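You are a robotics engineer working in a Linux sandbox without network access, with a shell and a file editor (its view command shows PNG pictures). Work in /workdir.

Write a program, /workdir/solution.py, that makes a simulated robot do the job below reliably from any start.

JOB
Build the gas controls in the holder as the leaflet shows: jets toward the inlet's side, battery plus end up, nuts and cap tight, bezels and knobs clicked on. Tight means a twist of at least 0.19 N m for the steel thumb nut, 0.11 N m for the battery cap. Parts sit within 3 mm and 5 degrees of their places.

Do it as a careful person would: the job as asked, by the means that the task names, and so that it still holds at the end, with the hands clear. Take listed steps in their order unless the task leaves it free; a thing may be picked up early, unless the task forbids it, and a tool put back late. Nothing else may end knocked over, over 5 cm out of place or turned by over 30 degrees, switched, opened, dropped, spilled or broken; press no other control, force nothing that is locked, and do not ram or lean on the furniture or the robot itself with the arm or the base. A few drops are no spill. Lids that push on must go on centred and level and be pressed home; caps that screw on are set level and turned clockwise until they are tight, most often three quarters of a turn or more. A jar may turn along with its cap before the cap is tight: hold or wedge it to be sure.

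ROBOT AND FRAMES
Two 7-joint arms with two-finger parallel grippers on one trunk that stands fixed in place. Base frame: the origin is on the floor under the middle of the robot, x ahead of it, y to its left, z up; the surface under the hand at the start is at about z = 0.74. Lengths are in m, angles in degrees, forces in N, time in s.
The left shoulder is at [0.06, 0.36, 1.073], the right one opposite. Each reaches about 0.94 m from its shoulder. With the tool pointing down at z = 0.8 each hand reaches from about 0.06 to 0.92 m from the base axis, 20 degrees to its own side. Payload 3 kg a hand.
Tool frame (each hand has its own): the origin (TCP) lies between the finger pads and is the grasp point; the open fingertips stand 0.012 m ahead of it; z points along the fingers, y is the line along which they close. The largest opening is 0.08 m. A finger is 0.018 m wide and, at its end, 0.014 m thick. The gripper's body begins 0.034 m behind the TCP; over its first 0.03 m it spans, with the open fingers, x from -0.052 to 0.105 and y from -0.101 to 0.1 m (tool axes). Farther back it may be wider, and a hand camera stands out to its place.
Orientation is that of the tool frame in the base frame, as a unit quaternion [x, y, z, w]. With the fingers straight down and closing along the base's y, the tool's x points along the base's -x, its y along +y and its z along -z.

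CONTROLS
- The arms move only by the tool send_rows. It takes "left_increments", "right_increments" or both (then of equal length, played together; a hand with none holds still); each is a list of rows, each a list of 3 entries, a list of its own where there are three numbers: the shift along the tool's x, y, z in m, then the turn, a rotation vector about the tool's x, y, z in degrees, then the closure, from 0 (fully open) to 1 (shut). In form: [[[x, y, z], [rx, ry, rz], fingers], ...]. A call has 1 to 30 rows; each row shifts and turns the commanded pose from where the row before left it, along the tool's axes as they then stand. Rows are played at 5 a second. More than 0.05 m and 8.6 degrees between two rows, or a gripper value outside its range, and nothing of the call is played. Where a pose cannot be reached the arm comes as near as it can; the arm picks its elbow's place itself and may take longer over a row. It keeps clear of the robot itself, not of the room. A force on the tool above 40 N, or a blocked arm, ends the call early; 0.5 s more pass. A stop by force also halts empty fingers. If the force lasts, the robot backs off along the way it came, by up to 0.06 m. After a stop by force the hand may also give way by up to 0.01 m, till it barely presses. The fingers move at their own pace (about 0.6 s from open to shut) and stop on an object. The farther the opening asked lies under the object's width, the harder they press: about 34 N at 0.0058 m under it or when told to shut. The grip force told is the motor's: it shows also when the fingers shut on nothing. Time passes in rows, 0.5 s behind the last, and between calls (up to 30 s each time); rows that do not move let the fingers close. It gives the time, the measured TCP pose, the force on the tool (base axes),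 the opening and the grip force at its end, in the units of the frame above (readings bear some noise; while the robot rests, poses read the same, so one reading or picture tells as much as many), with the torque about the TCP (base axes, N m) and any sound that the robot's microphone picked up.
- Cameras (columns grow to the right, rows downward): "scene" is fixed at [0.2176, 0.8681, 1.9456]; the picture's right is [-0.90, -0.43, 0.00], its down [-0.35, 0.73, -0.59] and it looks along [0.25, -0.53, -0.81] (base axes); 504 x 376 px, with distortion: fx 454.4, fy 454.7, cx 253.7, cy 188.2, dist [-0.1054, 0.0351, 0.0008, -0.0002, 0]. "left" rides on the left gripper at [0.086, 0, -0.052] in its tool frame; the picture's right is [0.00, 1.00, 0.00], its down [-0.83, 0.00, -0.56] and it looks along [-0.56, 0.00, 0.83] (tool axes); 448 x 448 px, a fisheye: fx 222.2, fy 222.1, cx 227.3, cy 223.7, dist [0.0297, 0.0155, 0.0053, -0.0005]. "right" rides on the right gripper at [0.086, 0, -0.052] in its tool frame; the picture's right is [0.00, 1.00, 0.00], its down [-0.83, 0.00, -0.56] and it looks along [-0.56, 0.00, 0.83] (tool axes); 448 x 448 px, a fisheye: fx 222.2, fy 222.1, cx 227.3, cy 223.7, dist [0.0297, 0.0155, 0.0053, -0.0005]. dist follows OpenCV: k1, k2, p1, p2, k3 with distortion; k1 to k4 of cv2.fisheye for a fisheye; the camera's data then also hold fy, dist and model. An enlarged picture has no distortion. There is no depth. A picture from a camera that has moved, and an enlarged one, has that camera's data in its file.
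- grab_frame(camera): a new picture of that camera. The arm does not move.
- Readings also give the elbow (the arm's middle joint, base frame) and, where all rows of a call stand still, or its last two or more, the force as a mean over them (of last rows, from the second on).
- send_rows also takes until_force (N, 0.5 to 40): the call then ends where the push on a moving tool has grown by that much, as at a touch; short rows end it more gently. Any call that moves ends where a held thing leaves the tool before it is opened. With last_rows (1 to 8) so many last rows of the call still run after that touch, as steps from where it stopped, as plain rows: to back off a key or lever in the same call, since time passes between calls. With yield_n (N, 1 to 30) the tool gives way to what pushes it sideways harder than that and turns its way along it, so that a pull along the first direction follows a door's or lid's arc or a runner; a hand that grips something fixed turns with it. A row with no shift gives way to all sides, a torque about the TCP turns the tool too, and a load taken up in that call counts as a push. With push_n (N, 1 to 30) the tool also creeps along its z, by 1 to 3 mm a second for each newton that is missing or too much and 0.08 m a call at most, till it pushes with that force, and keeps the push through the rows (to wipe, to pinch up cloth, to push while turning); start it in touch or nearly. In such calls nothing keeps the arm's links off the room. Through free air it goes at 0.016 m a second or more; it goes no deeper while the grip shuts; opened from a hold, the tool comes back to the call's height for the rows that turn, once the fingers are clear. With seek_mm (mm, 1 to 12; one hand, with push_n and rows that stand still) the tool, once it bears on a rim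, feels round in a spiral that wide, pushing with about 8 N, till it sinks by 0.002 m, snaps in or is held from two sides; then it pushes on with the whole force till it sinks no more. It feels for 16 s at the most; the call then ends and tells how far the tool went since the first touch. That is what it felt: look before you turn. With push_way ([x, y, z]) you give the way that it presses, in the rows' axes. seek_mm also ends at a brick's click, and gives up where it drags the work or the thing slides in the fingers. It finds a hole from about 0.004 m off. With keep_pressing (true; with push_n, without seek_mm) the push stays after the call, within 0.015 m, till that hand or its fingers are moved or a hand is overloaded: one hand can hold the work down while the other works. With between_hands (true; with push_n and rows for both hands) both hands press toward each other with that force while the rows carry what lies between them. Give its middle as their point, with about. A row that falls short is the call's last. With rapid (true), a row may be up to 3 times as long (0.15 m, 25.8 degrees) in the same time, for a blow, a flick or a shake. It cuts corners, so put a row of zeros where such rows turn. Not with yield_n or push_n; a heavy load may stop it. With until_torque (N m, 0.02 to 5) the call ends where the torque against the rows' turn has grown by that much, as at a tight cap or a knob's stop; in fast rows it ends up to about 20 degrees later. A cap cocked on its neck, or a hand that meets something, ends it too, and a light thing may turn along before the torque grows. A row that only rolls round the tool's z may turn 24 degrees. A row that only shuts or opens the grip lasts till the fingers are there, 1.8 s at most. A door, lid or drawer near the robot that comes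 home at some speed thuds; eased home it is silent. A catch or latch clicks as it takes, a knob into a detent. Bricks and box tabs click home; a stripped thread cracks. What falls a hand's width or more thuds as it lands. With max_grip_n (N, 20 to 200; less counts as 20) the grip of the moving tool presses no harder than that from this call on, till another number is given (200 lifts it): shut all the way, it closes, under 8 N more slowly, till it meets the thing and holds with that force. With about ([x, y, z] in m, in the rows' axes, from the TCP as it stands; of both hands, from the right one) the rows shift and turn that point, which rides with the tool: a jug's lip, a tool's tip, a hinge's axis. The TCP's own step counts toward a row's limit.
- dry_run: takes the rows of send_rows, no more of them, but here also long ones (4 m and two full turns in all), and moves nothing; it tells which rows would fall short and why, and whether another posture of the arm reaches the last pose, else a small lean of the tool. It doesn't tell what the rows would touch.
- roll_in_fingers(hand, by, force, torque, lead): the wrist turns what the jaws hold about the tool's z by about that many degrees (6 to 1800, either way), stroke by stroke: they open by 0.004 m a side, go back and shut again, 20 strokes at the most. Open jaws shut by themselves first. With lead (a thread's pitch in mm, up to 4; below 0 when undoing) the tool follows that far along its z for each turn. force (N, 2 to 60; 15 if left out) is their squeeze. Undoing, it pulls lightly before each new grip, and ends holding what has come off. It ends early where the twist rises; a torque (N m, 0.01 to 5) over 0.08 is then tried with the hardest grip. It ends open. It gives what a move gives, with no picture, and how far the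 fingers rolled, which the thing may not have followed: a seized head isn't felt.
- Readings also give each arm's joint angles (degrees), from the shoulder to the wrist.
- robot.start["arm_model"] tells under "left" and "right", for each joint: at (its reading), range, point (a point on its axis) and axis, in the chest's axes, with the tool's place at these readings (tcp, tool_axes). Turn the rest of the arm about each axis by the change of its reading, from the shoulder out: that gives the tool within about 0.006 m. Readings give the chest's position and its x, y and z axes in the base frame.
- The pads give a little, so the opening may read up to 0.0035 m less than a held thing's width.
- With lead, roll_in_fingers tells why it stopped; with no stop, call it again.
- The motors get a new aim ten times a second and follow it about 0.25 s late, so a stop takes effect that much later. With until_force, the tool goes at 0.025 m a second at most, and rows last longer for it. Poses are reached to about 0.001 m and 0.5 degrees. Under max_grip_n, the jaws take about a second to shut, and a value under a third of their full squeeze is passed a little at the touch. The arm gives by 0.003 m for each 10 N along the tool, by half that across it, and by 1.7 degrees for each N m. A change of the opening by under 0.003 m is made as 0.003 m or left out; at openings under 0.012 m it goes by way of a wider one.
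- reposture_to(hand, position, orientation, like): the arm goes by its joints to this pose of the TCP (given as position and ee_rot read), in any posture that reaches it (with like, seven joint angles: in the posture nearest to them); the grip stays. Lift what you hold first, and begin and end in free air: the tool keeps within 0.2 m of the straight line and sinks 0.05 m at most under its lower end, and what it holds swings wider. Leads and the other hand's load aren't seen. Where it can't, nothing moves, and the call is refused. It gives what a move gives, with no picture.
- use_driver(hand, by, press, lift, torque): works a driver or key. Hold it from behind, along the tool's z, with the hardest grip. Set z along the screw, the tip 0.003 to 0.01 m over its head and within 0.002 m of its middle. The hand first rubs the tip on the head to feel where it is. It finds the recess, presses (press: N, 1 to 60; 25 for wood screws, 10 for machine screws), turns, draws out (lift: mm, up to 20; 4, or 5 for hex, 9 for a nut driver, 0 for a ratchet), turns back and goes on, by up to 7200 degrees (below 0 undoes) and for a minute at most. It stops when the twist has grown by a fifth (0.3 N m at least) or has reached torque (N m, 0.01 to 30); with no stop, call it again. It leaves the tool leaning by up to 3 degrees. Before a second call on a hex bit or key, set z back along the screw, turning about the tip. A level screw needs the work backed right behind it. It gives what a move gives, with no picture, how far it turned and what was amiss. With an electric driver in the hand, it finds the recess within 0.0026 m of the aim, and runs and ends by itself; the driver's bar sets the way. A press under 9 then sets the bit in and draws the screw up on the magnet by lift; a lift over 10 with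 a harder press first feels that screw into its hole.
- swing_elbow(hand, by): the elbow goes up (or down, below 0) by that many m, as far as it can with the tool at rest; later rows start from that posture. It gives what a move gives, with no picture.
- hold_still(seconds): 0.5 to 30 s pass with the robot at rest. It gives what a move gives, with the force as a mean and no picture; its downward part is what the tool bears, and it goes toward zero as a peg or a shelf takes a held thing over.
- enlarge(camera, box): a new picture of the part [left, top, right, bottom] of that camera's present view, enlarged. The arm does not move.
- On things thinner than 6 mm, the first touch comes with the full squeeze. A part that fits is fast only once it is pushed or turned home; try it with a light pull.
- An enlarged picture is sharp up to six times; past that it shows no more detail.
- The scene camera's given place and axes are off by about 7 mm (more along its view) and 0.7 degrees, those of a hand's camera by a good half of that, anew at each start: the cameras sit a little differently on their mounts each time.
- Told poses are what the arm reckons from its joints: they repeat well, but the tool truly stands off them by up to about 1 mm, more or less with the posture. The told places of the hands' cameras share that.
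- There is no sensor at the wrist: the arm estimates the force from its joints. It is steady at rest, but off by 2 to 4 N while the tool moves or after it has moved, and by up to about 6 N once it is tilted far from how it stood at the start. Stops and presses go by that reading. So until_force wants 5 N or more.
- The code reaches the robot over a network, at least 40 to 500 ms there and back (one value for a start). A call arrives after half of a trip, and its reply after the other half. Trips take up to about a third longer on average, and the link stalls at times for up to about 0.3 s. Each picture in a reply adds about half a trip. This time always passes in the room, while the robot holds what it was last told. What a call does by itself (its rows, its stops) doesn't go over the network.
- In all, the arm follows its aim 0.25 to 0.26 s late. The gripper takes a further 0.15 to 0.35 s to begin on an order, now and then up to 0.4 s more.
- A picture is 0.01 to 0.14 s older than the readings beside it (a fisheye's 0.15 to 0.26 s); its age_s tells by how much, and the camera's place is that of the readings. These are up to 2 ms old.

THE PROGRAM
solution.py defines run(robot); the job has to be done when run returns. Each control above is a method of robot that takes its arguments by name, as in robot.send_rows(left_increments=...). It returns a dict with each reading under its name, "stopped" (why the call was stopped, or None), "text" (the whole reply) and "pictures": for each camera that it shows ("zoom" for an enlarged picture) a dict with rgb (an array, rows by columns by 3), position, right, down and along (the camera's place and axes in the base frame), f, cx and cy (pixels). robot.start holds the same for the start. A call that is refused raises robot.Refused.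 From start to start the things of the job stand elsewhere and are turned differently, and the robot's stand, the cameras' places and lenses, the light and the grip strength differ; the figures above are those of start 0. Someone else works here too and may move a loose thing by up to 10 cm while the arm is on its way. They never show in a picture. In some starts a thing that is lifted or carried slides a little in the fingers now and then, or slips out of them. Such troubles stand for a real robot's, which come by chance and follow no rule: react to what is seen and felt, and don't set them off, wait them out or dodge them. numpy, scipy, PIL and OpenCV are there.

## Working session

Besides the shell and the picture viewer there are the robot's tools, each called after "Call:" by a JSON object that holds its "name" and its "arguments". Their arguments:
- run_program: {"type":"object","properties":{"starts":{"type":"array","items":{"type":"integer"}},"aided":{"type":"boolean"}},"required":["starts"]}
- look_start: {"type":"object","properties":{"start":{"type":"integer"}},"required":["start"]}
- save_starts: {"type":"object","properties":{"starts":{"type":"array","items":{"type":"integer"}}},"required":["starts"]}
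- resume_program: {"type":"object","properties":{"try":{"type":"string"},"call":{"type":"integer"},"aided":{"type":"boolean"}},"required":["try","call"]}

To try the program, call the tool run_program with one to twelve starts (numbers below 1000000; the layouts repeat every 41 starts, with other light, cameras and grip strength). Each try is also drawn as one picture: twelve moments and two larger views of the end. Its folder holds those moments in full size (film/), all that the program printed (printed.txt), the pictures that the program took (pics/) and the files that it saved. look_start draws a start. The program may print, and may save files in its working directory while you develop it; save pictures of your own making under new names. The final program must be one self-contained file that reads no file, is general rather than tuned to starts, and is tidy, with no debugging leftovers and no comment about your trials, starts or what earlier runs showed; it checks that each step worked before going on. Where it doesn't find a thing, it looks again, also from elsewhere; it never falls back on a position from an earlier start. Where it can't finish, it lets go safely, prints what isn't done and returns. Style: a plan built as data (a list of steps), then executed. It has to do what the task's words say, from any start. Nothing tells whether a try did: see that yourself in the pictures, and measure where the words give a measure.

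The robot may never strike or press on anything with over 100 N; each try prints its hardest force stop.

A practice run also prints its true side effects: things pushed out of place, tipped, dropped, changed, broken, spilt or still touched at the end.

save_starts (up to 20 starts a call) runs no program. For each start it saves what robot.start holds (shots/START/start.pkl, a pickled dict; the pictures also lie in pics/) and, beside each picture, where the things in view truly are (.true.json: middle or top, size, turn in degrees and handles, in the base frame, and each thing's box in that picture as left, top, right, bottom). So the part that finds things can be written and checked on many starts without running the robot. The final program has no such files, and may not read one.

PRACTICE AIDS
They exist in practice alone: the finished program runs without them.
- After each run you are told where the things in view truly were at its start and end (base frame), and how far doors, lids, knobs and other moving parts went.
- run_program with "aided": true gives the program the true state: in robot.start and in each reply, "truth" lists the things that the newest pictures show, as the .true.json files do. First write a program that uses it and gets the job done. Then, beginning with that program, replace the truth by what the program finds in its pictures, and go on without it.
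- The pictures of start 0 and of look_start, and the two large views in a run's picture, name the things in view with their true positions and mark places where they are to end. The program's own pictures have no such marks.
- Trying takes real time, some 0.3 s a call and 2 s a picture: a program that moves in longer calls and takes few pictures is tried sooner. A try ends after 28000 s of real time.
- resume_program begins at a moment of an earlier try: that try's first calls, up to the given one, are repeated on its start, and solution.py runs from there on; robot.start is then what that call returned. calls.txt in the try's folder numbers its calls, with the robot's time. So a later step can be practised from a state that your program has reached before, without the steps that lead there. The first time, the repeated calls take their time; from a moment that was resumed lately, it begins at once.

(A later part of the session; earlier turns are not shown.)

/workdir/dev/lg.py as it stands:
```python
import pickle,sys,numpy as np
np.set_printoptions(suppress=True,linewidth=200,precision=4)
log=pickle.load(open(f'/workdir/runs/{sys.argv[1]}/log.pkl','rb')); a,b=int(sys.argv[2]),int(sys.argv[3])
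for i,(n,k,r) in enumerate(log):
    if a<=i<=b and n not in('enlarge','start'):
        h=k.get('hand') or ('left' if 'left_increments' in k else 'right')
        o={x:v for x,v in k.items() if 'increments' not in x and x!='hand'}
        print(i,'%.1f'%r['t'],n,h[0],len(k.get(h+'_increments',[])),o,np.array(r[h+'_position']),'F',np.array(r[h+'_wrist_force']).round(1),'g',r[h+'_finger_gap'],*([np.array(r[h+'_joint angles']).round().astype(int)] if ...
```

```bash
cd /workdir && cat src/80_build.py; cat src/30_vision.py
```

```text
# ---------------------------------------------------------------- building

@dataclass(frozen=True)
class Thread:
    """The twist to tighten with (N m), the lead to follow (mm), and about how far it turns till tight (degrees)."""
    torque: float
    lead: float
    turn: float


@dataclass(frozen=True)
class Step:
    """A part goes to a place (mm) on an earlier one.

    Heights are in mm above that place: the part may first meet something at entry, is in once it is under slack,
    and the hand needs room down to let_go. marks are the points to look at when aiming. A part that isn't keyed goes in
    with the tool turned by one of the spins.
    """
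    name: str
    kind: Kind
    on: str
    place: tuple
    entry: float
    marks: tuple = ((0, 0, 0),)
    slack: float = 4.0
    let_go: float = 0.0
    thread: Thread = None
    clicks: bool = False
    spins: tuple = (0, 180)
    slants: tuple = (0,)


class Builder(Handler):
    """Carries out steps."""

    def __init__(self, robot):
        super().__init__(robot)
        self.built, self.step = {}, PLAN[0]

    def target(self, step):
        return self.built.get(step.on, self.holder).at @ pose(np.array(step.place) * MM)

    def spares(self, kind):
        return [thing for thing in self.things if thing.loose and thing.kind is kind]

    def carry_out(self, step):
        """Work at a step till it is done, its part is not found, or the tries are used up. Tells whether it is done."""
        self.step = step
        for _ in range(TRIES):
            try:
                self.empty_hands()
                if not self.spares(step.kind):
                    self.search([step.kind])
                if not self.spares(step.kind):
                    print(f"{step.name}: no {step.kind.name} was found")
                    return False
                self.advance(step)
            except Trouble as trouble:
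                print(f"{step.name}: {trouble}")
            if step.name in self.built:
                return True
            trace("mark", self)
        return False

    def advance(self, step):
        """Fit the step's part, or else make one move that brings that nearer."""
        spares, target = self.spares(step.kind), self.target(step)
        for thing in spares:
            if self.sits(step, thing):
                return self.finish(step, thing) if thing.seen else self.lose(thing)
        if step.kind is MANIFOLD and spares[0].tilt > 45 and self.roll_upright(spares[0]):
            return
        if step.kind in (MANIFOLD, STRIP) and any(self.relocate(thing) for thing in self.shut_in_later(step)):
            return

        def fittings(thing, things):
            return filter(None, (plan_fitting(arm, thing, step, target, things) for arm in self.arms))

        best = min((transfer for thing in spares for transfer in fittings(thing, self.others(thing))),
                   key=lambda transfer: transfer.cost, default=None)
        for thing in self.others(best and best.hold.thing):
            if thing.loose and lies_under(thing, Thing(step.kind, target)) and self.relocate(thing):
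                return
        if best:
            return self.fit_in(step, best)
        spares.sort(key=lambda thing: thing.tilt)
        for thing in spares:
            for transfer in fittings(thing, self.fixed()):
                if any(self.relocate(other) for other in crowders(transfer, self.others(thing))):
                    return
        if step.kind is STRIP and spares[0].at[0, 3] > 0.76 and self.pull_nearer(spares[0]):
            return
        if not any(self.relocate(thing, lambda moved: any(fittings(moved, self.others(thing)))) for thing in spares):
            for thing in spares:
                self.lose(thing)
            raise Trouble(f"no way to take a {step.kind.name} was found")

    def shut_in_later(self, step):
        """The small parts near the holder that the work from this step on would leave no room to take."""
        future, in_the_way = {"holder": self.holder, **self.built}, {}
        for later in PLAN[PLAN.index(step):]:
            in_the_way[later.kind] = self.fixed() + list(future.values())
            future[later.name] = Thing(later.kind, future[later.on].at @ pose(np.array(later.place) * MM))
        for thing in [thing for kind in SMALL_PARTS for thing in self.spares(kind) if kind in in_the_way]:
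            if HOLDER.shape.depth(apply(inverse(self.holder.at), thing.corners)).min() < 0.08:
                if not can_set(self.arms, thing, None if thing.tilt > 60 else 0, in_the_way[thing.kind]):
                    yield thing

    def aim_at(self, arm, step, tool):
        """Measure, with the hand that is to work there, the part that carries the step's part."""
        base, views = self.built.get(step.on, self.holder), []
        for mark in step.marks:
            point = apply(self.target(step), np.array(mark) * MM)
            stops = (islice(vantages(arm, point, 0.19, self.things), 2) if mark[0]
                     else viewpoints(arm, tool, point, self.things))
            views += self.views_from(arm, stops, point, 0.03)
        free, others = (0, 1, 2, 5) if len(step.marks) > 1 else SHIFTS, self.others(base)
        level, _ = refit(base.shape, base.at, views, (0, 1), others, widest=5)
        at, support = max(refit(base.shape, base.at, views, free, others),
                          fit(base.shape, level, views, WIDTHS[-4:], free, others), key=lambda found: found[1])
        trace("aim", step, base, at, support, views, self)
        if support < 0.25:
            self.scan(point * (1, 1, 0) + TABLE * UP, 0.12)
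            raise Trouble(f"its place on the {base.kind.name} is not seen")
        base.at = at

    def fit_in(self, step, transfer):
        arm, hold, thing = transfer.arm, transfer.hold, transfer.hold.thing
        trace("fit", step, transfer)
        spin = inverse(self.target(step)) @ transfer.tool @ inverse(hold.tool)
        if not lies_under(thing, Thing(step.kind, self.target(step))):
            with arm.working_at(transfer.tool):
                self.aim_at(arm, step, shift(0, 0, min(step.entry, 15) * MM) @ transfer.tool)
        self.take(arm, hold)
        seat = self.target(step) @ spin
        arm.sounds = ""
        with arm.working_at(transfer.tool):
            if not any(self.insert(arm, step, seat) for _ in range(2)):
                raise Blocked("it does not go in")
        if step.thread:
            self.screw(arm, step.thread, seat)
            self.count_in(step, thing)
        thing.at = seat
        self.let_go(arm, hold.width + 0.01)
        if step.clicks and self.press_home(arm, thing):
            self.count_in(step, thing)
        elif not step.thread and not self.measure(arm, thing, seat @ hold.tool, leaving=True):
            self.lose(thing)

    def sits(self, step, thing):
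        """Whether a part that needs no screwing lies in its place, if not yet clicked home."""
        seat = Thing(thing.kind, self.target(step))
        off = thing.middle - seat.middle
        off[2] -= np.clip(off[2], 0, step.slack * MM * step.clicks)
        turned = angle_apart(thing.at, seat.at) if thing.kind.keyed else thing.tilt
        return not step.thread and np.linalg.norm(off) < 3 * MM and turned < 6

    def finish(self, step, thing):
        """Count a part that sits in its place as built in, once it is pressed home if it clicks."""
        seat = Thing(thing.kind, self.target(step))
        trace("placed", step, seat.at, thing)
        thing.at = pose(thing.middle - seat.middle) @ seat.at
        if step.clicks:
            arm = self.nearest_arm(thing.middle)
            overs = [pose(thing.middle + 0.06 * UP) @ turn("z", yaw) @ DOWN for yaw in (0, 90, -90)]
            others = self.others(thing)
            self.travel(arm, min(overs, key=lambda tool: hand_cost(arm, shift(0, 0, -0.035) @ tool, 0.015, others)))
            self.press_home(arm, thing)
        self.count_in(step, thing)

    def count_in(self, step, thing):
        thing.loose = False
        self.built[step.name] = thing

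    def lose(self, thing):
        """A part that is lost near its place may have fallen into it, so look there first."""
        step, others = self.step, self.others(thing)
        seat = Thing(step.kind, self.target(step))
        if thing.kind is step.kind and np.linalg.norm((thing.middle - seat.middle)[:2]) < 0.03:
            arm = self.nearest_arm(seat.middle)
            arm.opening = OPEN
            stops = islice(vantages(arm, seat.middle, 0.17, self.things), 2)
            views = self.views_from(arm, stops, seat.middle, min(seat.shape.radius + 0.015, 0.13))
            fits = [refit(seat.shape, shift(0, 0, height * MM) @ seat.at, views, blockers=others, widest=5)[0]
                    for height in {0, min(step.slack, 6), min(step.entry, 12)}]
            matches = [judge(step.kind, at, views, others, WIDTHS[-2:]) for at in fits]
            match = max(matches, key=lambda m: m.support + m.likeness)
            trace("measure", thing, match, views)
            if match.support + match.likeness > 1.25:
                thing.at, thing.seen = match.thing.at, True
                return
        super().lose(thing)

    def insert(self, arm, step, seat):
        """Lower the held part into its place, feeling for the hole if it stops on the rim. Tells whether it went in."""
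        hold = arm.held

        def height():
            return (hold.carried(arm.measured).at[2, 3] - seat[2, 3]) / MM

        hovers = [shift(0, 0, (step.entry + above) * MM) @ seat @ hold.tool for above in range(26, 60, 4)]
        hover = next((tool for tool in hovers if room_along(arm, [tool], self.others(hold.thing)) > 0.01), hovers[-1])
        self.travel(arm, hover)
        self.look_at_load(arm)
        arm.home_in(shift(0, 0, (step.entry + 1.5) * MM) @ seat @ hold.tool, -UP)
        trace("say", arm, "entry", seat @ hold.tool)
        arm.press((height() + 5) * MM, 7)
        trace("say", arm, "press", seat @ hold.tool)
        felt = height() > step.slack and hold.fits(arm.gap) and arm.seek()
        trace("say", arm, f"seek {felt}", seat @ hold.tool) if "since" in arm.reply["text"] else None
        aside = np.linalg.norm((hold.carried(arm.measured).at - seat)[:2, 3])
        if height() < step.slack + 1.5 * felt and aside < 6 * MM and hold.fits(arm.gap):
            return True
        arm.move(pose(UP * (hover - arm.aim)[2, 3]) @ arm.aim, step=4 * MM)
        return False

    def screw(self, arm, thread, seat):
        """Turn the held part till it is tight, also under a new grip. If it misses the thread, take it off again."""
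        start, turned, tight = arm.aim, 0.0, 0
        grips = [pose((*start[:2, 3], seat[2, 3] + 14.5 * MM), start[:3, :3]) @ turn("z", by) for by in (0, 180)]
        grip = max(grips, key=arm.kinematics.room_to_screw)
        while tight < 2 and turned < 2 * thread.turn:
            arm.command("roll_in_fingers", by=900, force=60, torque=thread.torque, lead=thread.lead)
            trace("say", arm, "roll", seat, 80)
            tight = tight + 1 if "torque asked for" in (arm.reply["stopped"] or "") else 0
            turned += max(arm.reply.get("fingers rolled", 0.0), 50.0)
            if arm.gap < arm.held.width:
                break
            arm.opening = arm.held.width + 0.009
            arm.move(shift(0, 0, max(thread.turn - turned, 0) / 360 * thread.lead * MM) @ grip)
        if tight == 2 and turned > 0.7 * thread.turn:
            return
        for _ in range(4):
            arm.command("roll_in_fingers", by=-1440, force=30, lead=-thread.lead)
            trace("say", arm, "undo", None, 80)
            if arm.reply["stopped"]:
                break
        arm.set_opening(0.0)
        arm.follow([shift(0, 0, height) @ arm.aim for height in np.arange(0.004, 0.03, 0.004)])
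        arm.move(shift(0, 0, 0.03) @ start)
        raise Trouble("it does not screw on")

    def press_home(self, arm, thing):
        """Press on a part with the fingertips, harder each time, till it snaps. Tells whether it did."""
        top = apply(thing.at, (0, 0, thing.shape.high[2]))
        tool = upright(pose(top + 0.012 * UP, arm.aim[:3, :3]))
        arm.set_opening(0.015)
        arm.home_in(shift(0, 0, 0.007) @ tool, -UP)
        for force in (20, 28, 35):
            if "snap" not in arm.sounds:
                arm.press(0.022, force, MM)
                trace("say", arm, f"p{force}", tool)
        arm.move(shift(0, 0, 0.035) @ tool, step=0.012)
        return "snap" in arm.sounds


TRIES = 20
SLANTS = (-20, -10, 0, 10, 20)
ENDS = ((-160, 0, 15), (160, 0, 15))
PLAN = [
    Step("manifold", MANIFOLD, "holder", (0, 0, 27.4), entry=16, marks=ENDS, slants=SLANTS),
    *[Step(f"valve {n}", VALVE, "manifold", (x, 0, 20), entry=14) for n, x in enumerate(PORTS, 1)],
    *[Step(f"spacer {n}", SPACER, "manifold", (x, 0, 20), entry=48, marks=((0, 0, 30),), spins=(0, 90, 180, 270))
      for n, x in enumerate(STUDS, 1)],
    Step("strip", STRIP, "manifold", (0, 0, 37.9), entry=12.5, marks=ENDS, slants=SLANTS),
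    *[Step(f"nut {n}", NUT, "manifold", (x, 0, 58.5), entry=10, marks=((0, 0, 5),), slack=8.3,
           thread=Thread(0.26, 1.0, 2160)) for n, x in enumerate(STUDS, 1)],
    Step("battery", BATTERY, "strip", (TUBE, 0, 5.2), entry=40, marks=((0, 0, 32),), slack=16, let_go=12),
    Step("cap", CAP, "strip", (TUBE, 0, 37.2), entry=9, slack=5.5, thread=Thread(0.2, 1.5, 700)),
    *[Step(f"bezel {n}", BEZEL, "strip", (x, 0, 16.1), entry=5, marks=((0, 0, 5),), slack=2.8, let_go=2, clicks=True)
      for n, x in enumerate(PORTS, 1)],
    *[Step(f"knob {n}", KNOB, f"valve {n}", (0, 0, 49.5), entry=13.5, marks=((0, 0, 6),), slack=6, let_go=1.5,
           clicks=True) for n in (1, 2, 3)],
]


def run(robot):
    builder = Builder(robot)
    try:
        if any(builder.survey() for _ in range(3)):
            for step in PLAN:
                if not builder.carry_out(step):
                    break
    except Exception as error:
        print(f"Stopped by {error!r}")
    builder.withdraw()
    undone = [step.name for step in PLAN if step.name not in builder.built]
    print("Not done: " + ", ".join(undone) if undone else "The gas controls are built.")


# ---------------------------------------------------------------- pictures, and shapes fitted to their edges

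# Ranges of brightness and of warmth, both against the table's grey.
PAINTS = {"black": ((0, 0.68), (-0.2, 0.3)), "dark": ((0, 0.95), (-0.2, 0.2)), "steel": ((0.45, 9), (-0.2, 0.42)),
          "white": ((0.6, 9), (-0.15, 0.25)), "wood": ((0.5, 9), (0.11, 0.45)), "brass": ((0, 9), (0.27, 1)),
          "copper": ((0, 9), (0.12, 1)), "red": ((0, 9), (0.35, 1)), "teal": ((0, 9), (-1, -0.06)),
          "blue": ((0.15, 9), (-1, -0.25))}
WIDTHS = (8, 5, 3, 2, 1.2, 0.7, 0.4, 0.25)


def sample(image, uv):
    """The image at the pixels uv (..., 2)."""
    flat = np.asarray(uv, np.float32).reshape(-1, 2)
    count = len(flat)
    grid = np.resize(flat, (count // 1024 + 1, 1024, 2)) if count else np.zeros((1, 1, 2), np.float32)
    out = cv2.remap(image, grid, None, cv2.INTER_LINEAR, borderMode=cv2.BORDER_REPLICATE)
    return out.reshape(-1, *image.shape[2:])[:count].reshape(*np.shape(uv)[:-1], *image.shape[2:])


class View:
    """An enlarged picture with its camera's pose, the table's colour, and the (shape, pose) pairs that block it."""

    def __init__(self, picture, mount=np.eye(4), grey=(110, 110, 110), blockers=()):
        self.rgb = picture["rgb"]
        axes = Rotation.from_matrix(np.array([picture[k] for k in ("right", "down", "along")]).T).as_matrix()
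        self.told = pose(picture["position"], axes)
        self.camera = self.told @ mount
        self.f, self.centre = picture["f"], np.array([picture["cx"], picture["cy"]])
        self.grey, self.blockers = np.array(grey), list(blockers)
        self.smooth = cv2.GaussianBlur(self.rgb.astype(np.float32), (0, 0), 1.0)
        self.dx = cv2.Scharr(self.smooth, -1, 1, 0, scale=1 / 32)
        self.dy = cv2.Scharr(self.smooth, -1, 0, 1, scale=1 / 32)
        self.noise = float(np.median(np.linalg.norm(self.dx[::3, ::3], axis=2)))

    @property
    def eye(self):
        return self.camera[:3, 3]

    @property
    def tool(self):
        return self.told @ inverse(CAMERA)

    @property
    def scale(self):
        """About how many pixels a metre on the table takes."""
        return self.f / (self.eye[2] - TABLE)

    def project(self, points):
        local = (np.asarray(points) - self.eye) @ self.camera[:3, :3]
        return local[..., :2] / np.maximum(local[..., 2:], 1e-3) * self.f + self.centre

    def rays(self, uv):
        flat = (np.asarray(uv, float) - self.centre) / self.f
        return unit(np.concatenate([flat, np.ones_like(flat[..., :1])], -1) @ self.camera[:3, :3].T)

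    def on_level(self, uv, z):
        rays = self.rays(uv)
        return self.eye + rays * (z - self.eye[2]) / rays[..., 2:]

    def shows(self, points, blockers=()):
        """Which points lie in the picture, and behind none of its own blockers and none of the things given."""
        uv = self.project(points)
        seen = ((uv > 3) & (uv < np.array(self.rgb.shape[1::-1]) - 4)).all(-1)
        own, given = [(*pair, 0.7 * MM) for pair in self.blockers], [(t.shape, t.at, -0.5 * MM) for t in blockers]
        for shape, at, margin in own + given:
            if seen.any():
                back = inverse(at)
                seen[seen] = ~shape.hides(apply(back, points[seen]), apply(back, self.eye), margin)
        return seen

    def has_paint(self, uv, paint):
        colour = sample(self.smooth, uv) / self.grey
        warmth = (colour[..., 0] - colour[..., 2]) / (colour[..., 0] + colour[..., 2] + 0.05)
        (dim, bright), (cold, warm) = PAINTS[paint]
        return (colour.mean(-1) > dim) & (colour.mean(-1) < bright) & (warmth > cold) & (warmth < warm)

    @cached_property
    def edges(self):
        """The picture's edge pixels, their tangents, and their steepness."""
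        xx, xy, yy = (self.dx ** 2).sum(2), (self.dx * self.dy).sum(2), (self.dy ** 2).sum(2)
        steepness = np.sqrt((xx + yy) / 2 + np.hypot((xx - yy) / 2, xy))
        v, u = np.nonzero(steepness > 1.5 * self.noise + 0.7)
        angle = np.arctan2(2 * xy[v, u], xx[v, u] - yy[v, u]) / 2
        uv, normal, here = np.c_[u, v], np.c_[np.cos(angle), np.sin(angle)], steepness[v, u]
        peak = (here > sample(steepness, uv + normal)) & (here >= sample(steepness, uv - normal))
        return uv[peak], normal[peak] @ [[0, 1], [-1, 0]], here[peak] - 1.5 * self.noise

    def outline(self, shape, at, every=1, blockers=()):
        """The shape's visible edge points and their tangents, in the base frame."""
        points, tangents = shape.edges_from(apply(inverse(at), self.eye), every)
        points, tangents = apply(at, points), tangents @ at[:3, :3].T
        seen = self.shows(points, blockers)
        return points[seen], tangents[seen]

    def normals(self, points, tangents):
        """Pixels, edge normals in the picture, and the pixels along them that a shift of one metre gives."""
        local = (points - self.eye) @ self.camera[:3, :3]
        uv = local[:, :2] / local[:, 2:] * self.f + self.centre
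        along = unit(self.project(points + 1e-4 * tangents) - uv)
        normal = np.c_[-along[:, 1], along[:, 0]]
        slope = np.c_[normal, -(normal * local[:, :2]).sum(1) / local[:, 2]] * self.f / local[:, 2:]
        return uv, normal, slope @ self.camera[:3, :3].T

    def nearest_edges(self, uv, normal, sigma):
        """How far along its normal each point is from an edge of the picture, and the trust in that."""
        steps = np.arange(-np.ceil(2.5 * sigma) - 1, np.ceil(2.5 * sigma) + 2)
        line = uv[:, None] + steps[:, None] * normal[:, None]
        dx, dy = sample(self.dx, line), sample(self.dy, line)
        nx, ny = normal[:, :1, None].astype(np.float32), normal[:, 1:, None].astype(np.float32)
        across = np.sqrt(((dx * nx + dy * ny) ** 2).sum(2))
        aslant = ((dy * nx - dx * ny) ** 2).sum(2)[:, 1:-1]
        before, here, after = across[:, :-2], across[:, 1:-1], across[:, 2:]
        peak = (here > before) & (here >= after)
        where = steps[1:-1] + np.where(peak, (after - before) / (2 * (2 * here - before - after) + 1e-6), 0)
        clear = np.maximum(here - 1.5 * self.noise, 0)
        weight = peak * clear / (clear + 2.0) * (here ** 2 / (here ** 2 + aslant + 1e-6)) ** 4
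        weight = weight * np.exp(-0.5 * (where / sigma) ** 2)
        total = weight.sum(1)
        return (weight * where).sum(1) / (total + 1e-9), np.minimum(total, weight.max(1) * 1.5)

    def misfit(self, points, tangents, width):
        """For edge points: the way in which the picture can move each, how far it would (m), and the trust in that."""
        uv, normal, slope = self.normals(points, tangents)
        scale = np.median(np.linalg.norm(slope, axis=1))
        offset, weight = self.nearest_edges(uv, normal, max(width * MM * scale, 1.0))
        return slope / scale, offset / scale, weight


def nudge(step):
    """A small shift and turn, given as six numbers."""
    return pose(step[:3], cv2.Rodrigues(np.array(step[3:], float))[0])


def fit(shape, at, views, widths, free=EVERY_WAY, blockers=(), axes=np.eye(3), every=1):
    """Move a shape till its edges lie on those of the pictures; widths tells how far to look (mm), stage by stage.

    free lists the shifts (0 to 2) and turns (3 to 5) that may change, along the given axes.
    Gives the pose, and the share of the edges that were found.
    """
    free, support = list(free), 0.0
    damping = np.array([1.0] * 3 + [min(shape.radius, 0.015) ** 2] * 3)[free] * 0.002
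    for width in widths:
        back = inverse(at)
        outlines = [(view, *view.outline(shape, at, every * (1 + (width > 1)), blockers)) for view in views]
        outlines = [(view, apply(back, p), t @ back[:3, :3].T) for view, p, t in outlines if len(p)]
        if not outlines:
            return at, 0.0
        for _ in range(3):
            centre = apply(at, shape.middle)
            points = [apply(at, p) for _, p, _ in outlines]
            misfits = [view.misfit(p, t @ at[:3, :3].T, width) for p, (view, _, t) in zip(points, outlines)]
            ways, offsets, weights = map(np.concatenate, zip(*misfits))
            rows = np.c_[ways @ axes, np.cross(np.vstack(points) - centre, ways) @ axes][:, free]
            step = np.zeros(6)
            step[free] = np.linalg.solve(rows.T * weights @ rows + np.diag(damping * (weights.sum() + 1)),
                                         rows.T * weights @ offsets)
            at = about(centre, nudge([*axes @ step[:3], *axes @ step[3:]])) @ at
            support = float(weights.mean())
    return at, support


def refit(shape, at, views, free=EVERY_WAY, blockers=(), axes=np.eye(3), widest=3):
    """Fit a shape that is about in place to close pictures: the best of fits that look ever farther for its edges."""
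    fits = []
    for widths in (WIDTHS[first:] for first, width in enumerate(WIDTHS[:-1]) if width <= widest):
        shifted, _ = fit(shape, at, views, widths[:2], [way for way in free if way in SHIFTS], blockers, axes)
        fits.append(fit(shape, shifted, views, widths[len(widths) > 3:], free, blockers, axes))
    return max(fits, key=lambda found: found[1])


def likeness(shape, at, views, blockers=()):
    """How well the pictures' colours agree with the shape's paints, from 0 to 1."""
    agree = {}
    for view in views:
        eye = apply(inverse(at), view.eye)
        seen = ((unit(eye - shape.dabs) * shape.facing).sum(1) > 0.3) & ~shape.hides(shape.dabs, eye)
        seen[seen] = view.shows(apply(at, shape.dabs[seen]), blockers)
        for paint in np.unique(shape.paints[seen]):
            uv = view.project(apply(at, shape.dabs[seen & (shape.paints == paint)]))
            agree.setdefault(paint, []).extend(view.has_paint(uv, paint))
    weights = [min(len(dabs), 25) for dabs in agree.values()]
    return float(np.average([np.mean(dabs) for dabs in agree.values()], weights=weights)) if agree else 0.0
```

```bash
cd /workdir && cat src/20_models.py; cat dv.py; cat dev/captest.py
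```

```text
# ---------------------------------------------------------------- the parts, each standing as it is built in
# x runs along the holder away from the inlet's end, y points to the inlet's side.

STUDS = (-160, 160)
PORTS = (-105, -25, 55)
TUBE = 114
SEAT = 166


def holder_shape():
    shape = Shape("wood", 1.5, 6).box((-205, 205), (-35, 35), (0, 12), False)
    shape.line((205, 35, 12), (205, -35, 12), (-205, -35, 12), (-205, 35, 12), (205, 35, 12))
    shape.box((-162, -115), (23, 33), (11, 12), False).paint("blue")
    for end in (-1, 1):
        shape.box((end * 148.2, end * 184), (-18, 18), (12, 27.4))
        wall = [(172.6, 27.4), (184, 27.4), (184, 42.5), (175.6, 42.5), (172.6, 38)]
        shape.prism([(end * x, z) for x, z in wall], 1, -18, 18)
        for side in (-1, 1):
            wall = [(10.4, 27.4), (18, 27.4), (18, 42.5), (13.4, 42.5), (10.4, 38)]
            shape.prism([(side * y, z) for y, z in wall], 0, end * 148.2, end * 172.6)
            shape.ring(3.5, 13.4, shift(end * 195, side * 24))
    return shape.done()


def board_shape(length, width, pegs=()):
    x, y = length / 2, width / 2
    shape = Shape("wood", 3, 12).box((-x, x), (-y, y), (0, 14), False)
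    shape.line((x, y, 14), (x, -y, 14), (-x, -y, 14), (-x, y, 14), (x, y, 14))
    for peg in pegs:
        shape.lathe([(2.5, 14), (2.5, 28)], shift(*peg), rings=())
    return shape.done()


def leaflet_shape():
    shape = Shape("white", 3, 20).prism([(0, 0), (135, 265), (270, 0)], 0, -210, 210, False)
    return shape.line((-210, 45, 88), (-210, 0, 0), (210, 0, 0), (210, 45, 88)).done()


def manifold_shape():
    shape = Shape("dark", 1.5, 4).box((-172, 172), (-10, 10), (0, 20)).paint("steel")
    for x in STUDS:
        shape.lathe([(3, 20), (3, 55.5), (2.9, 67), (2, 68)], shift(x), rings=(0, 1, 3))
    for x in PORTS:
        shape.ring(4.4, 20, shift(x))
    inlet = shift(-136, 0, 10) @ turn("x", -90)
    shape.paint("brass").lathe([(7.6, 10), (7.6, 18)], inlet)
    return shape.lathe([(5.7, 18), (5.7, 32.5), (4.2, 34)], inlet, rings=(0, 2)).done()


def strip_shape():
    shape = Shape("steel", 1.5, 5).box((-178, 178), (-29, 29), (18.6, 20.6), False)
    shape.line((178, 29, 20.6), (178, -29, 20.6), (-178, -29, 20.6), (-178, 29, 20.6), (178, 29, 20.6))
    for y in (-29, 29):
        shape.box((-178, 178), (y, y * 27 / 29), (0, 18.6), False)
        shape.line((178, y, 20.6), (178, y, 0), (-178, y, 0), (-178, y, 20.6))
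    for x, radius in [(x, 3.8) for x in STUDS] + [(x, 13) for x in PORTS]:
        shape.ring(radius, 20.6, shift(x))
    return shape.paint("black").lathe([(11, 20.6), (11, 44.6)], shift(TUBE)).ring(7.5, 44.6, shift(TUBE)).done()


def valve_shape():
    shape = Shape("brass").box((-11.7, 11.7), (-14.3, 14.3), (0.4, 19.6))
    for side in (-1, 1):
        cheek = [(10.45, 0), (14.6, 0), (14.6, -14), (12.4, -14), (10.45, -11.4)]
        shape.prism([(side * y, z) for y, z in cheek], 0, -12, 12)
    jet = shift(0, 0, 9) @ turn("x", -90)
    shape.lathe([(3.85, 14.6), (3.85, 30.7)], jet).lathe([(4.5, 30.7), (4.5, 36.5), (2.8, 38.5)], jet, rings=(0, 2))
    shape.lathe([(2.9, -10), (3.9, -9), (3.9, 0)], rings=(0, 2))
    round_side = [(4 * np.cos(a), 4 * np.sin(a)) for a in np.radians(np.linspace(-128.7, 128.7, 13))]
    shape.prism(round_side, 2, 27.7, 62.5, False).flanks([(4, 28), (4, 62)], arc=128)
    shape.ring(3, 63, arc=(-120, 120)).line((-1.5, -2.6, 63), (-1.5, 2.6, 63))
    shape.line((-2.5, -3.1, 28), (-2.5, -3.1, 62), (-2.5, 3.1, 62), (-2.5, 3.1, 28))
    return shape.paint("steel").lathe([(9.4, 20), (9.4, 27.7)]).done()


def spacer_shape():
    shape = Shape("white").lathe([(7, 0), (7.45, 0.45), (7.45, 35.55), (7, 36)])
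    return shape.ring(4.5, 36).ring(4.5, 0).done()


def nut_shape():
    shape = Shape("steel").lathe([(11.2, 4), (12.1, 4.6), (12.1, 14.15), (11.6, 15)], rings=(1, 2, 3))
    return shape.lathe([(7.6, 0), (7.6, 4)]).ring(3.3, 15).ring(3.8, 0).done()


def battery_shape():
    shape = Shape("teal").lathe([(6.6, 0), (7.1, 1.5), (7.1, 37)], rings=(1, 2))
    shape.paint("copper").lathe([(7.1, 37), (7.1, 47.5)], rings=())
    shape.paint("steel").lathe([(7.1, 47.5), (7.1, 48.3)], rings=(1,))
    return shape.lathe([(2.6, 48.3), (2.6, 50.2)], rings=(1,)).done()


def cap_shape():
    shape = Shape("black").lathe([(14.8, 0.2), (14.8, 22.15), (13.3, 23.65)], rings=(0, 1)).ring(11.5, 0.2)
    return shape.paint("red").lathe([(9, 23.65), (9, 24.65), (7.5, 26)], rings=(0, 1)).done()


def bezel_shape():
    shape = Shape("black").lathe([(23.95, 5.1), (24.2, 8.5), (21.4, 14)])
    return shape.lathe([(12.7, 0), (12.7, 5.1)], rings=(0,)).ring(8.9, 14).ring(8.9, 0).done()


def with_pointer(shape):
    """The knob's rib and the white line on its top."""
    shape.box((-18.8, -17), (-1.1, 1.1), (7, 23.6), False)
    shape.line((-18.8, 1.1, 7), (-18.8, 1.1, 23.6), (-18.8, -1.1, 23.6), (-18.8, -1.1, 7))
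    return shape.box((-14.7, -3), (-1.45, 1.45), (26.8, 27.5))


def knob_shape():
    shape = Shape("steel").lathe([(19, 0), (20.1, 1.6), (20.1, 4.3), (18.3, 6)], rings=(1, 2)).ring(5.2, 0)
    with_pointer(shape.lathe([(18.3, 6), (17.5, 22.9), (15.9, 25.5)], rings=(1,)))
    return shape.paint("black").lathe([(15.9, 25.6), (15, 26.6)]).done()


POINTER = with_pointer(Shape("steel")).done()


@dataclass(frozen=True)
class Grip:
    """The jaws close on the point (x, z in mm), across the part's y axis turned by one of the turns (None: by any).

    An endwise grip closes along the part's axis. It only serves to move a part that lies on its side.
    """
    x: float
    z: float
    width: float
    turns: tuple = None
    cost: float = 0.0
    endwise: bool = False


@dataclass(frozen=True, eq=False)
class Kind:
    """A keyed kind has to be turned the right way. Let go up to askew degrees off upright, it comes to stand."""
    name: str
    shape: Shape
    count: int = 1
    grips: tuple = ()
    keyed: bool = True
    askew: float = 0.0


ACROSS, ALONG = (0, 180), (90, 270)
HOLDER = Kind("holder", holder_shape())
PEG_BOARD = Kind("board with pegs", board_shape(200, 190, [(x, 57) for x in (-75, -25, 25, 75)]))
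PLAIN_BOARD = Kind("plain board", board_shape(230, 210))
LEAFLET = Kind("leaflet", leaflet_shape())
MANIFOLD = Kind("manifold", manifold_shape(), 1,
                tuple(Grip(x, 11, 20, ACROSS, abs(x) / 20) for x in range(-60, 61, 15)))
BY_A_STUD = Kind("manifold", MANIFOLD.shape, 1, tuple(Grip(x, z, 6, ALONG) for x in STUDS for z in (42, 54)))
STRIP = Kind("strip", strip_shape(), 1, (Grip(0, 11, 58, ACROSS), Grip(TUBE, 34, 22, ALONG, 3),
                                         Grip(TUBE, 34, 22, (75, 105, 255, 285), 4)))
VALVE = Kind("valve", valve_shape(), 3, (Grip(0.75, 42, 6.5, ALONG), Grip(0, 42, 8, ACROSS, 1),
                                         Grip(0.75, 52, 6.5, ALONG, 2), Grip(0, 52, 8, ACROSS, 3),
                                         Grip(0, -5, 29.2, ACROSS, 9), Grip(0, 10, 23.4, ALONG, 9)), askew=12)
SPACER = Kind("spacer", spacer_shape(), 2, (Grip(0, 25, 15), Grip(0, 31, 15, cost=1),
                                            Grip(0, 18, 15, cost=2), Grip(0, 6, 15, cost=3),
                                            Grip(0, 18, 36, cost=3, endwise=True)), keyed=False, askew=11)
NUT = Kind("nut", nut_shape(), 2, (Grip(0, 9.5, 24.5), Grip(0, 7.5, 15, cost=3, endwise=True)), keyed=False, askew=24)
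BATTERY = Kind("battery", battery_shape(), 1, (Grip(0, 42, 14.2), Grip(0, 25, 14.2, cost=4),
                                               Grip(0, 25.2, 50.4, cost=4, endwise=True)), keyed=False, askew=7)
CAP = Kind("cap", cap_shape(), 1, (Grip(0, 12, 30),), keyed=False, askew=24)
BEZEL = Kind("bezel", bezel_shape(), 3, (Grip(0, 8.5, 48.6),), keyed=False, askew=30)
KNOB = Kind("knob", knob_shape(), 3, (Grip(0, 15, 36.6), Grip(0, 6, 40.2, cost=4),
                                      Grip(0, 13.3, 26.6, cost=3, endwise=True)), askew=27)
SMALL_PARTS = (VALVE, SPACER, NUT, BATTERY, CAP, BEZEL, KNOB)


@dataclass(eq=False)
class Thing:
    """A thing on the bench. One that isn't seen has been let go, and its pose is only what is expected."""
    kind: Kind
    at: np.ndarray
    loose: bool = True
    seen: bool = True

    @property
    def shape(self):
        return self.kind.shape

    @property
    def middle(self):
        return apply(self.at, self.shape.middle)

    @property
    def corners(self):
        return apply(self.at, self.shape.corners)

    @property
    def skin(self):
        return apply(self.at, self.shape.skin)

    @property
    def tilt(self):
        return angle_between(self.at[:3, 2], UP)


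# ---------------------------------------------------------------- the gripper, in the tool's frame

FINGER = Shape("black", grain=3).box((-9, 9), (0, 14.5), (-9, 12), False).prism(
    [(8, -9), (16, -9), (27, -26), (27, -37), (8, -37)], 0, -10.5, 10.5, False).done()
PALM = Shape("white", grain=7).prism(
    [(-22, -32), (22, -32), (27, -42), (34, -100), (-34, -100), (-27, -42)], 1, -105, 105, False).done()
WRIST = Shape("black", grain=6).box((-54, -26), (-17, 17), (-87, -41), False)
WRIST.box((66, 109), (-17, 17), (-87, -42), False)
WRIST.lathe([(48, -100), (85, -125), (85, -150)], rings=()).done()


def gripper(at, opening):
    """The pieces of a gripper that its camera sees, as (shape, pose) pairs."""
    return [(PALM, at)] + [(FINGER, at @ turn("z", side) @ shift(0, opening / 2)) for side in (0, 180)]
"""dev helpers: load src modules into one namespace"""
import glob,pickle,sys,os
for _f in sorted(glob.glob('/workdir/src/*.py')):
    exec(compile(open(_f).read(),_f,'exec'),globals())
from mont import mont
from ms import load
from truth import truth,start
np.set_printoptions(suppress=True,linewidth=160,precision=4)
def overlay(view,items,scale=2,crop=None):
    im=cv2.resize(view.rgb[:,:,::-1].copy(),None,fx=scale,fy=scale,interpolation=cv2.INTER_CUBIC)
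    for k,(shape,at) in enumerate(items):
        p,t=view.outline(shape,at)
        if not len(p): continue
        for u in (view.project(p)+0.5)*scale-0.5:
            cv2.circle(im,(int(round(u[0]*16)),int(round(u[1]*16))),12,[(0,255,0),(255,0,255),(255,255,0),(0,0,255)][k%4],-1,cv2.LINE_AA,4)
    if crop is not None:
        shape,at=items[0]; u=(view.project(apply(at,shape.middle))+0.5)*scale
        im=cv2.getRectSubPix(im,(crop,crop),tuple(map(float,u)))
    return im
def label(im,s):
    cv2.putText(im,str(s),(3,14),0,0.5,(0,255,255),1); return im
exec(open('/workdir/dev/rec.py').read())
LOGS={}
def logview(run,n,mounts=None):
    """the View of enlarge call n of a run"""
    if run not in LOGS:
        st=pickle.load(open(f'/workdir/runs/{run}/states.pkl','rb')); LOGS[run]=(pickle.load(open(f'/workdir/runs/{run}/log.pkl','rb')),st[min(st)])
    log,st=LOGS[run]; name,k,r=log[n]; assert name=='enlarge',(n,name)
    h=k['camera']; a=st['arms'][HANDS.index(h)]
    v=View(Rec.unpack(r)['pictures']['zoom'],a['mount'],a['grey']); v.hand=h; v.n=n
    g=[x[2][h+'_finger_gap'] for x in log[:n] if h+'_finger_gap' in x[2]][-1]; v.blockers=gripper(v.tool,g); return v
def logviews(run,a,b):
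    logview(run,5); return [logview(run,n) for n in range(a,b+1) if n<len(LOGS[run][0]) and LOGS[run][0][n][0]=='enlarge']
def logthings(run,n):
    st=pickle.load(open(f'/workdir/runs/{run}/states.pkl','rb'))[n]; return [Thing(KINDS[k],at,l) for k,at,l in st['things']]
from dv import *
import time
run='035_start42'
def trace(tag,*a):
    if tag=='identify':
        spot,views,matches,things=a
        for m in matches:
            if m.good:
                inner = apply(m.thing.at, 0.7 * m.thing.shape.skin + 0.3 * m.thing.shape.middle)
                buried = [other.shape.depth(apply(inverse(other.at), inner)) < 0 for other in things]
                print('   ',m.thing.kind.name,'tilt %.0f sup %.2f like %.2f'%(m.thing.tilt,m.support,m.likeness),'buried %.2f'%np.any(buried,axis=0).mean(),plausible(m,views,things)); G.append(m.thing)
    else: print(tag,a)
G=[]; import dv; dv.trace=trace
rec,b=restore(None,run,1190,Builder,True)
vs=logviews(run,787,795); print([v.n for v in vs])
strip=b.built['strip']; spot=apply(strip.at,(0.125,0,TOPS[STRIP]*MM+SPOT_HEIGHT))
th=identify(spot,[vs[2],vs[6]],b.things,[CAP]); print(th)
th=G[0]; b.things.append(th); step=[s for s in PLAN if s.name=='cap'][0]
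for arm in b.arms:
    t=plan_fitting(arm,th,step,b.target(step),b.others(th)); print(arm.hand,t and (t.cost,t.hold.slant,t.hold.tool[:3,3]))
t=plan_setting_down(b.arms,th,0,b.holder.at,b.others(th),lambda m:True); print(t and (t.arm.hand,t.cost,t.hold.slant))
```

```bash
cd /workdir && cat src/60_bench.py; ./py dev/lg.py 036_start89 100 150 q | head -80
```

```text
# ---------------------------------------------------------------- knowing where everything is

class Bench:
    """The two arms, and what is known of the things on the table."""

    def __init__(self, robot):
        self.arms = [Arm(robot, hand) for hand in HANDS]
        self.things = []
        self.holder = None

    def others(self, *things):
        return [thing for thing in self.things if thing not in things]

    def nearest_arm(self, point):
        return min(self.arms, key=lambda arm: np.linalg.norm(point - arm.kinematics.shoulder))

    def missing(self, kinds):
        return [kind for kind in kinds if sum(thing.kind is kind for thing in self.things) < kind.count]

    def travel(self, arm, goal):
        """Bring a hand to a pose by a clear way, with the other hand at rest."""
        for other in self.arms:
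            if other is not arm and goal is not arm.rest and distance(other.aim, other.rest) > 0.01:
                self.travel(other, other.rest)
        if arm.twist > 85 and not arm.held:
            with suppress(Trouble):
                high = upright(eased(arm, arm.aim, 1.0))
                arm.move(*plan_route(arm, shift(0, 0, (arm.rest - high)[2, 3]) @ high, self.things))
                arm.reposture(arm.rest)
        arm.move(*plan_route(arm, goal, self.others(arm.held and arm.held.thing)))
        if 35 < arm.twist <= 85 and headroom(arm, goal) > 0.08:
            arm.command("swing_elbow", by=0.2)
            arm.move(goal)

    def go_on(self, arm, stops):
        """Bring an empty hand to the next of the stops to which it has a clear way."""
        arm.opening = OPEN
        for stop in islice(stops, 3):
            with suppress(Trouble):
                return self.travel(arm, stop)
        return self.travel(arm, next(stops))

    def find_holder(self):
        """Find the holder by its two blue seats."""
        for (x, y), arm in product(((0.6, 0.04), (0.6, 0.25), (0.6, -0.2), (0.45, 0.0), (0.8, 0.0)), self.arms):
            centre = np.array([x, y, TABLE])
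            self.go_on(arm, vantages(arm, centre, 0.45, []))
            view = arm.look(centre, 0.36)
            view.grey = arm.grey = np.median(view.rgb, axis=(0, 1))
            blue = view.has_paint(np.indices(view.rgb.shape[:2]).T, "blue").T
            _, _, sizes, middles = cv2.connectedComponentsWithStats(blue.T.astype(np.uint8))
            seats = view.on_level(middles[1:][sizes[1:, cv2.CC_STAT_AREA] > 100], TABLE + 0.032)
            for a, b in product(seats, seats):
                if a[1] > b[1] and abs(np.linalg.norm(a - b) - 2 * SEAT * MM) < 0.025:
                    guess = pose(((a + b) / 2 * (1, 1, 0)) + TABLE * UP) @ turn("z", heading(b - a))
                    match = find_flat(HOLDER, 12 * MM, guess, 0.02, np.arange(-3, 3.1, 1), [view], [])
                    if match.support > 0.25 and match.likeness > 0.6:
                        self.holder = Thing(HOLDER, match.thing.at, loose=False)
                        self.things.append(self.holder)
                        return
        raise Trouble("the holder was not found")

    def calibrate(self, arm):
        """Find how the hand's camera sits, from pictures of the nearer seat."""
        side = np.sign(arm.kinematics.shoulder[1])
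        seat, views = apply(self.holder.at, (-side * SEAT * MM, 0, 0.03)), []
        for yaw, lean, slope in ((0, -25, 0), (0, 0, 5), (0, 22, 35), (60, 0, 30), (-50, -22, 10), (-70, 15, 35),
                                 (-140, 0, 30), (-150, -20, 5)):
            offset = apply(turn("z", yaw * side) @ turn("y", -slope), 0.24 * UP)
            tool = sight(seat, offset, yaw * side, lean)
            tool = shift(0, 0, max(0.0, 0.11 - headroom(arm, tool))) @ tool
            with suppress(Trouble):
                if arm.reaches([tool])[0]:
                    self.travel(arm, tool)
                    views.append(arm.look(seat, 0.055))
        arm.mount, at, support = fit_mount(HOLDER.shape, self.holder.at, views)
        if support < 0.34:
            raise Trouble(f"the {arm.hand} camera does not see the holder clearly")
        self.holder.at = at

    def patches(self):
        return [apply(self.holder.at, (x, y, 0)) for x in (-0.45, -0.15, 0.15, 0.45)
                for y in ((-0.12, 0.2) if x in (-0.45, 0.15) else (0.2, -0.12))]

    def find_large_things(self, kinds, first=(-0.05, 0.0)):
        views = []
        for centre in self.patches():
            arm = self.nearest_arm(centre)
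            with suppress(Trouble):
                self.go_on(arm, vantages(arm, centre, 0.36, self.things, first))
                views.append((arm, arm.look(centre, 0.21)))
        for arm in {seer for seer, _ in views}:
            grey = np.median([view.rgb[::4, ::4] for seer, view in views if seer is arm], axis=(0, 1, 2))
            arm.grey[:] = grey
            for view in [view for seer, view in views if seer is arm]:
                view.grey = grey
        for kind in kinds:
            level, near, reach, turns = LARGE_THINGS[kind]
            match = find_flat(kind, level * MM, self.holder.at @ near, reach, turns, [v for _, v in views], self.things)
            if match.good:
                match.thing.loose = bool(kind.grips)
                self.things.append(match.thing)

    def find_fallen(self, kind, centre):
        """Look round a spot for a long part that may lie on its side or on other things. Tells whether it was found."""
        arm, views = self.nearest_arm(centre), []
        stops = vantages(arm, centre, 0.4, self.things)
        for _ in range(4):
            self.go_on(arm, stops)
            views.append(arm.look(centre, 0.25))
            thing = len(views) > 1 and identify(centre + SPOT_HEIGHT * UP, views[-2:], self.things, [kind], size=3)
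            if thing:
                self.things.append(thing)
                return True
        return False

    def scan(self, centre, half=0.2, least=0.02, first=(-0.05, 0.0)):
        """Look over a patch of the table from two places: strike off the parts that are gone, and add the new ones."""
        arm = self.nearest_arm(centre)
        stops = vantages(arm, centre, 0.24 + half / 2, self.things, first)
        self.go_on(arm, stops)
        wide = arm.look(centre, half)
        for thing in [t for t in self.things if t.loose and t.kind in SMALL_PARTS]:
            blockers = self.others(thing)
            if np.abs(thing.middle - centre).max() < half * 0.9 and wide.shows(thing.corners, blockers).mean() > 0.9:
                match = judge(thing.kind, thing.at, [wide], blockers, (2, 1.2, 0.7), (0, 1))
                if match.support < 0.25 or match.likeness < 0.45 or distance(match.thing.at, thing.at) > 5 * MM:
                    self.things.remove(thing)
        spots = unexplained(wide, self.things, self.holder.at, least)
        spots = [spot for spot in spots if np.abs(spot - centre).max() < half]
        if spots:
            views = [arm.look(spot, 0.062) for spot in spots]
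            self.go_on(arm, stops)
            for spot, view in zip(spots, views):
                thing = identify(spot, [view, arm.look(spot, 0.062)], self.things, SMALL_PARTS)
                if thing:
                    self.things.append(thing)

    def scan_top(self, carrier, kinds, first):
        """Look along the top of a long part, from two places, for missing small parts that have fallen on it."""
        for end in (-1, 1):
            height = TOPS[carrier.kind] * MM + SPOT_HEIGHT
            spots = apply(carrier.at, [(end * x, 0, height) for x in (0.025, 0.075, 0.125, 0.175)])
            arm = self.nearest_arm(spots[1])
            stops, views = vantages(arm, spots.mean(0), 0.26, self.things, first), []
            for _ in range(2 * bool(self.missing(kinds))):
                self.go_on(arm, stops)
                views.append([arm.look(spot, 0.062) for spot in spots])
            for spot, *pair in zip(spots, *views):
                thing = self.missing(kinds) and identify(spot, pair, self.things, self.missing(kinds))
                if thing and clearance(thing.skin, self.things) < 3 * MM:
                    self.things.append(thing)

    def search(self, kinds, rounds=3):
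        """Look over the whole table while any of the kinds is missing, each round from elsewhere and more keenly."""
        small = [kind for kind in kinds if kind in SMALL_PARTS]
        for least, first in ((0.014, (-0.12, 0.12)), (0.009, (-0.12, -0.12)), (0.005, (0.0, 0.0)))[:rounds]:
            large = [kind for kind in self.missing(kinds) if kind in LARGE_THINGS]
            if large:
                self.find_large_things(large, first)
            alike = [thing.middle for thing in self.things if thing.kind in self.missing(kinds)]
            for centre in sorted(self.patches(), key=lambda c: sum(np.linalg.norm(c - middle) for middle in alike)):
                with suppress(Trouble):
                    if self.missing(small):
                        self.scan(centre, least=least, first=first)
            for carrier in sorted((t for t in self.things if t.kind in TOPS), key=lambda t: -t.middle[2]):
                with suppress(Trouble):
                    self.scan_top(carrier, small, first)

    def survey(self):
        """Find the holder, set the cameras right by it, and list what is on the table. Tells whether that worked."""
        self.things = []
        try:
            self.find_holder()
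            for arm in self.arms:
                self.calibrate(arm)
        except Trouble as trouble:
            print(trouble)
            return False
        self.find_large_things(list(LARGE_THINGS))
        self.search(LARGE_THINGS, rounds=2)
        for centre in self.patches():
            with suppress(Trouble):
                self.scan(centre)
        self.search(SMALL_PARTS, rounds=1)
        return True


TOPS = {HOLDER: 12, MANIFOLD: 18, STRIP: 20.6}

# For each: the height of its face (mm), where on the bench it belongs, how far from there to look, and at what turns.
LARGE_THINGS = {STRIP: (20, shift(0, 0.03), 0.33, range(0, 360, 2)),
                LEAFLET: (0, shift(0, 0.28), 0.22, range(-20, 21)),
                MANIFOLD: (20, shift(0, 0.0), 0.33, range(0, 360, 2)),
                PEG_BOARD: (14, shift(-0.335, 0.02), 0.25, range(-46, 47, 2)),
                PLAIN_BOARD: (14, shift(0.335, 0.02), 0.25, range(-46, 47, 2))}
100 231.5 swing_elbow r 0 {'by': 0.2} [0.3438 0.1295 1.0274] F [ 1.6 -1.5 -0.5] g 0.08 [  9   9  53 118  -9  56 110]  
101 232.9 send_rows r 4 {} [0.3451 0.1295 1.0271] F [ 1.5 -1.3 -0.1] g 0.08 [  9   9  53 118  -9  56 111]  
104 244.2 send_rows r 16 {} [ 0.7575 -0.0151  1.0277] F [ 2.2 -1.5 -0.4] g 0.08 [ 10  56  37  46 -30  85  36]  
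105 245.6 swing_elbow r 0 {'by': 0.2} [ 0.7575 -0.015   1.0278] F [ 2.2 -1.5 -0.4] g 0.08 [ 10  56  37  46 -30  85  36]  
106 247.1 send_rows r 4 {} [ 0.7582 -0.0131  1.0276] F [ 0.6 -1.3 -0.3] g 0.08 [ 12  58  36  42 -30  87  35]  
112 251.3 send_rows r 11 {} [ 0.5539 -0.0136  1.0279] F [ 1.3 -1.2 -0.2] g 0.08 [-11  18  50 109 -16  61  46]  
113 252.6 swing_elbow r 0 {'by': 0.2} [ 0.5539 -0.0136  1.028 ] F [ 1.1 -1.5  0.1] g 0.08 [  3  14  35 109 -10  60  41]  
114 254.1 send_rows r 4 {} [ 0.5537 -0.013   1.0278] F [ 0.8 -1.9  0.5] g 0.08 [  2  14  35 110  -9  59  41]  
119 276.2 send_rows r 14 {} [ 0.7347 -0.3126  1.0003] F [ 0.8  0.1 -1.8] g 0.08 [ -9  43  20  65 -11  94  10]  
124 280.0 send_rows r 10 {} [ 0.5537 -0.3124  1.026 ] F [ 1.8 -1.6 -0.2] g 0.08 [-18  -6  23 132   3  53   3]  
128 298.0 send_rows r 9 {} [ 0.4152 -0.3127  0.9991] F [ 0.1 -0.1 -0.5] g 0.08 [-16 -17  22 144   8  72   0]  
132 302.4 send_rows r 14 {} [ 0.3446 -0.1704  1.0255] F [ 0.8 -1.5 -1.4] g 0.08 [ -8 -44  41 157  31  63  53]  
133 303.9 swing_elbow r 0 {'by': 0.2} [ 0.3448 -0.1704  1.0254] F [ 0.5 -0.4 -0.6] g 0.08 [ 21 -35  13 159   9  56  72]  
134 305.3 send_rows r 4 {} [ 0.3445 -0.1692  1.0276] F [ 1.  -0.1 -1.1] g 0.08 [ 21 -35  13 158   9  56  72]  
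137 318.8 send_rows r 21 {} [ 0.5598 -0.7599  1.0789] F [ 0.4 -2.7 -2.1] g 0.08 [ -6  19 -37  96  13  69 -47]  
138 320.4 swing_elbow r 0 {'by': 0.2} [ 0.5597 -0.76    1.0789] F [ 1.1 -2.1 -2. ] g 0.08 [-28  16 -13  96   4  68 -42]  
139 321.9 send_rows r 4 {} [ 0.5598 -0.7599  1.0806] F [ 1.2 -1.7 -2.5] g 0.08 [-27  16 -13  96   4  68 -41]  
140 324.8 send_rows l 11 {} [0.6651 0.6629 1.0266] F [-0.9 -1.6 -1.7] g 0.08 [-17  25 -11  91   5  64 -74]  
145 329.4 send_rows l 14 {} [0.7357 0.5198 0.9996] F [-0.5 -0.3 -0.2] g 0.08 [ -4  48 -14  56   5  97 -16]  
149 359.8 send_rows l 13 {} [0.5599 0.7604 1.0792] F [-0.9 -1.2 -0.2] g 0.08 [-20  17 -22  96   6  68 -43]  
150 367.4 send_rows r 30 {} [0.5053 0.2821 0.8771] F [ 1.  -1.9 -2.1] g 0.0292 [ 42  60  23  57 -22  67  15]  
```

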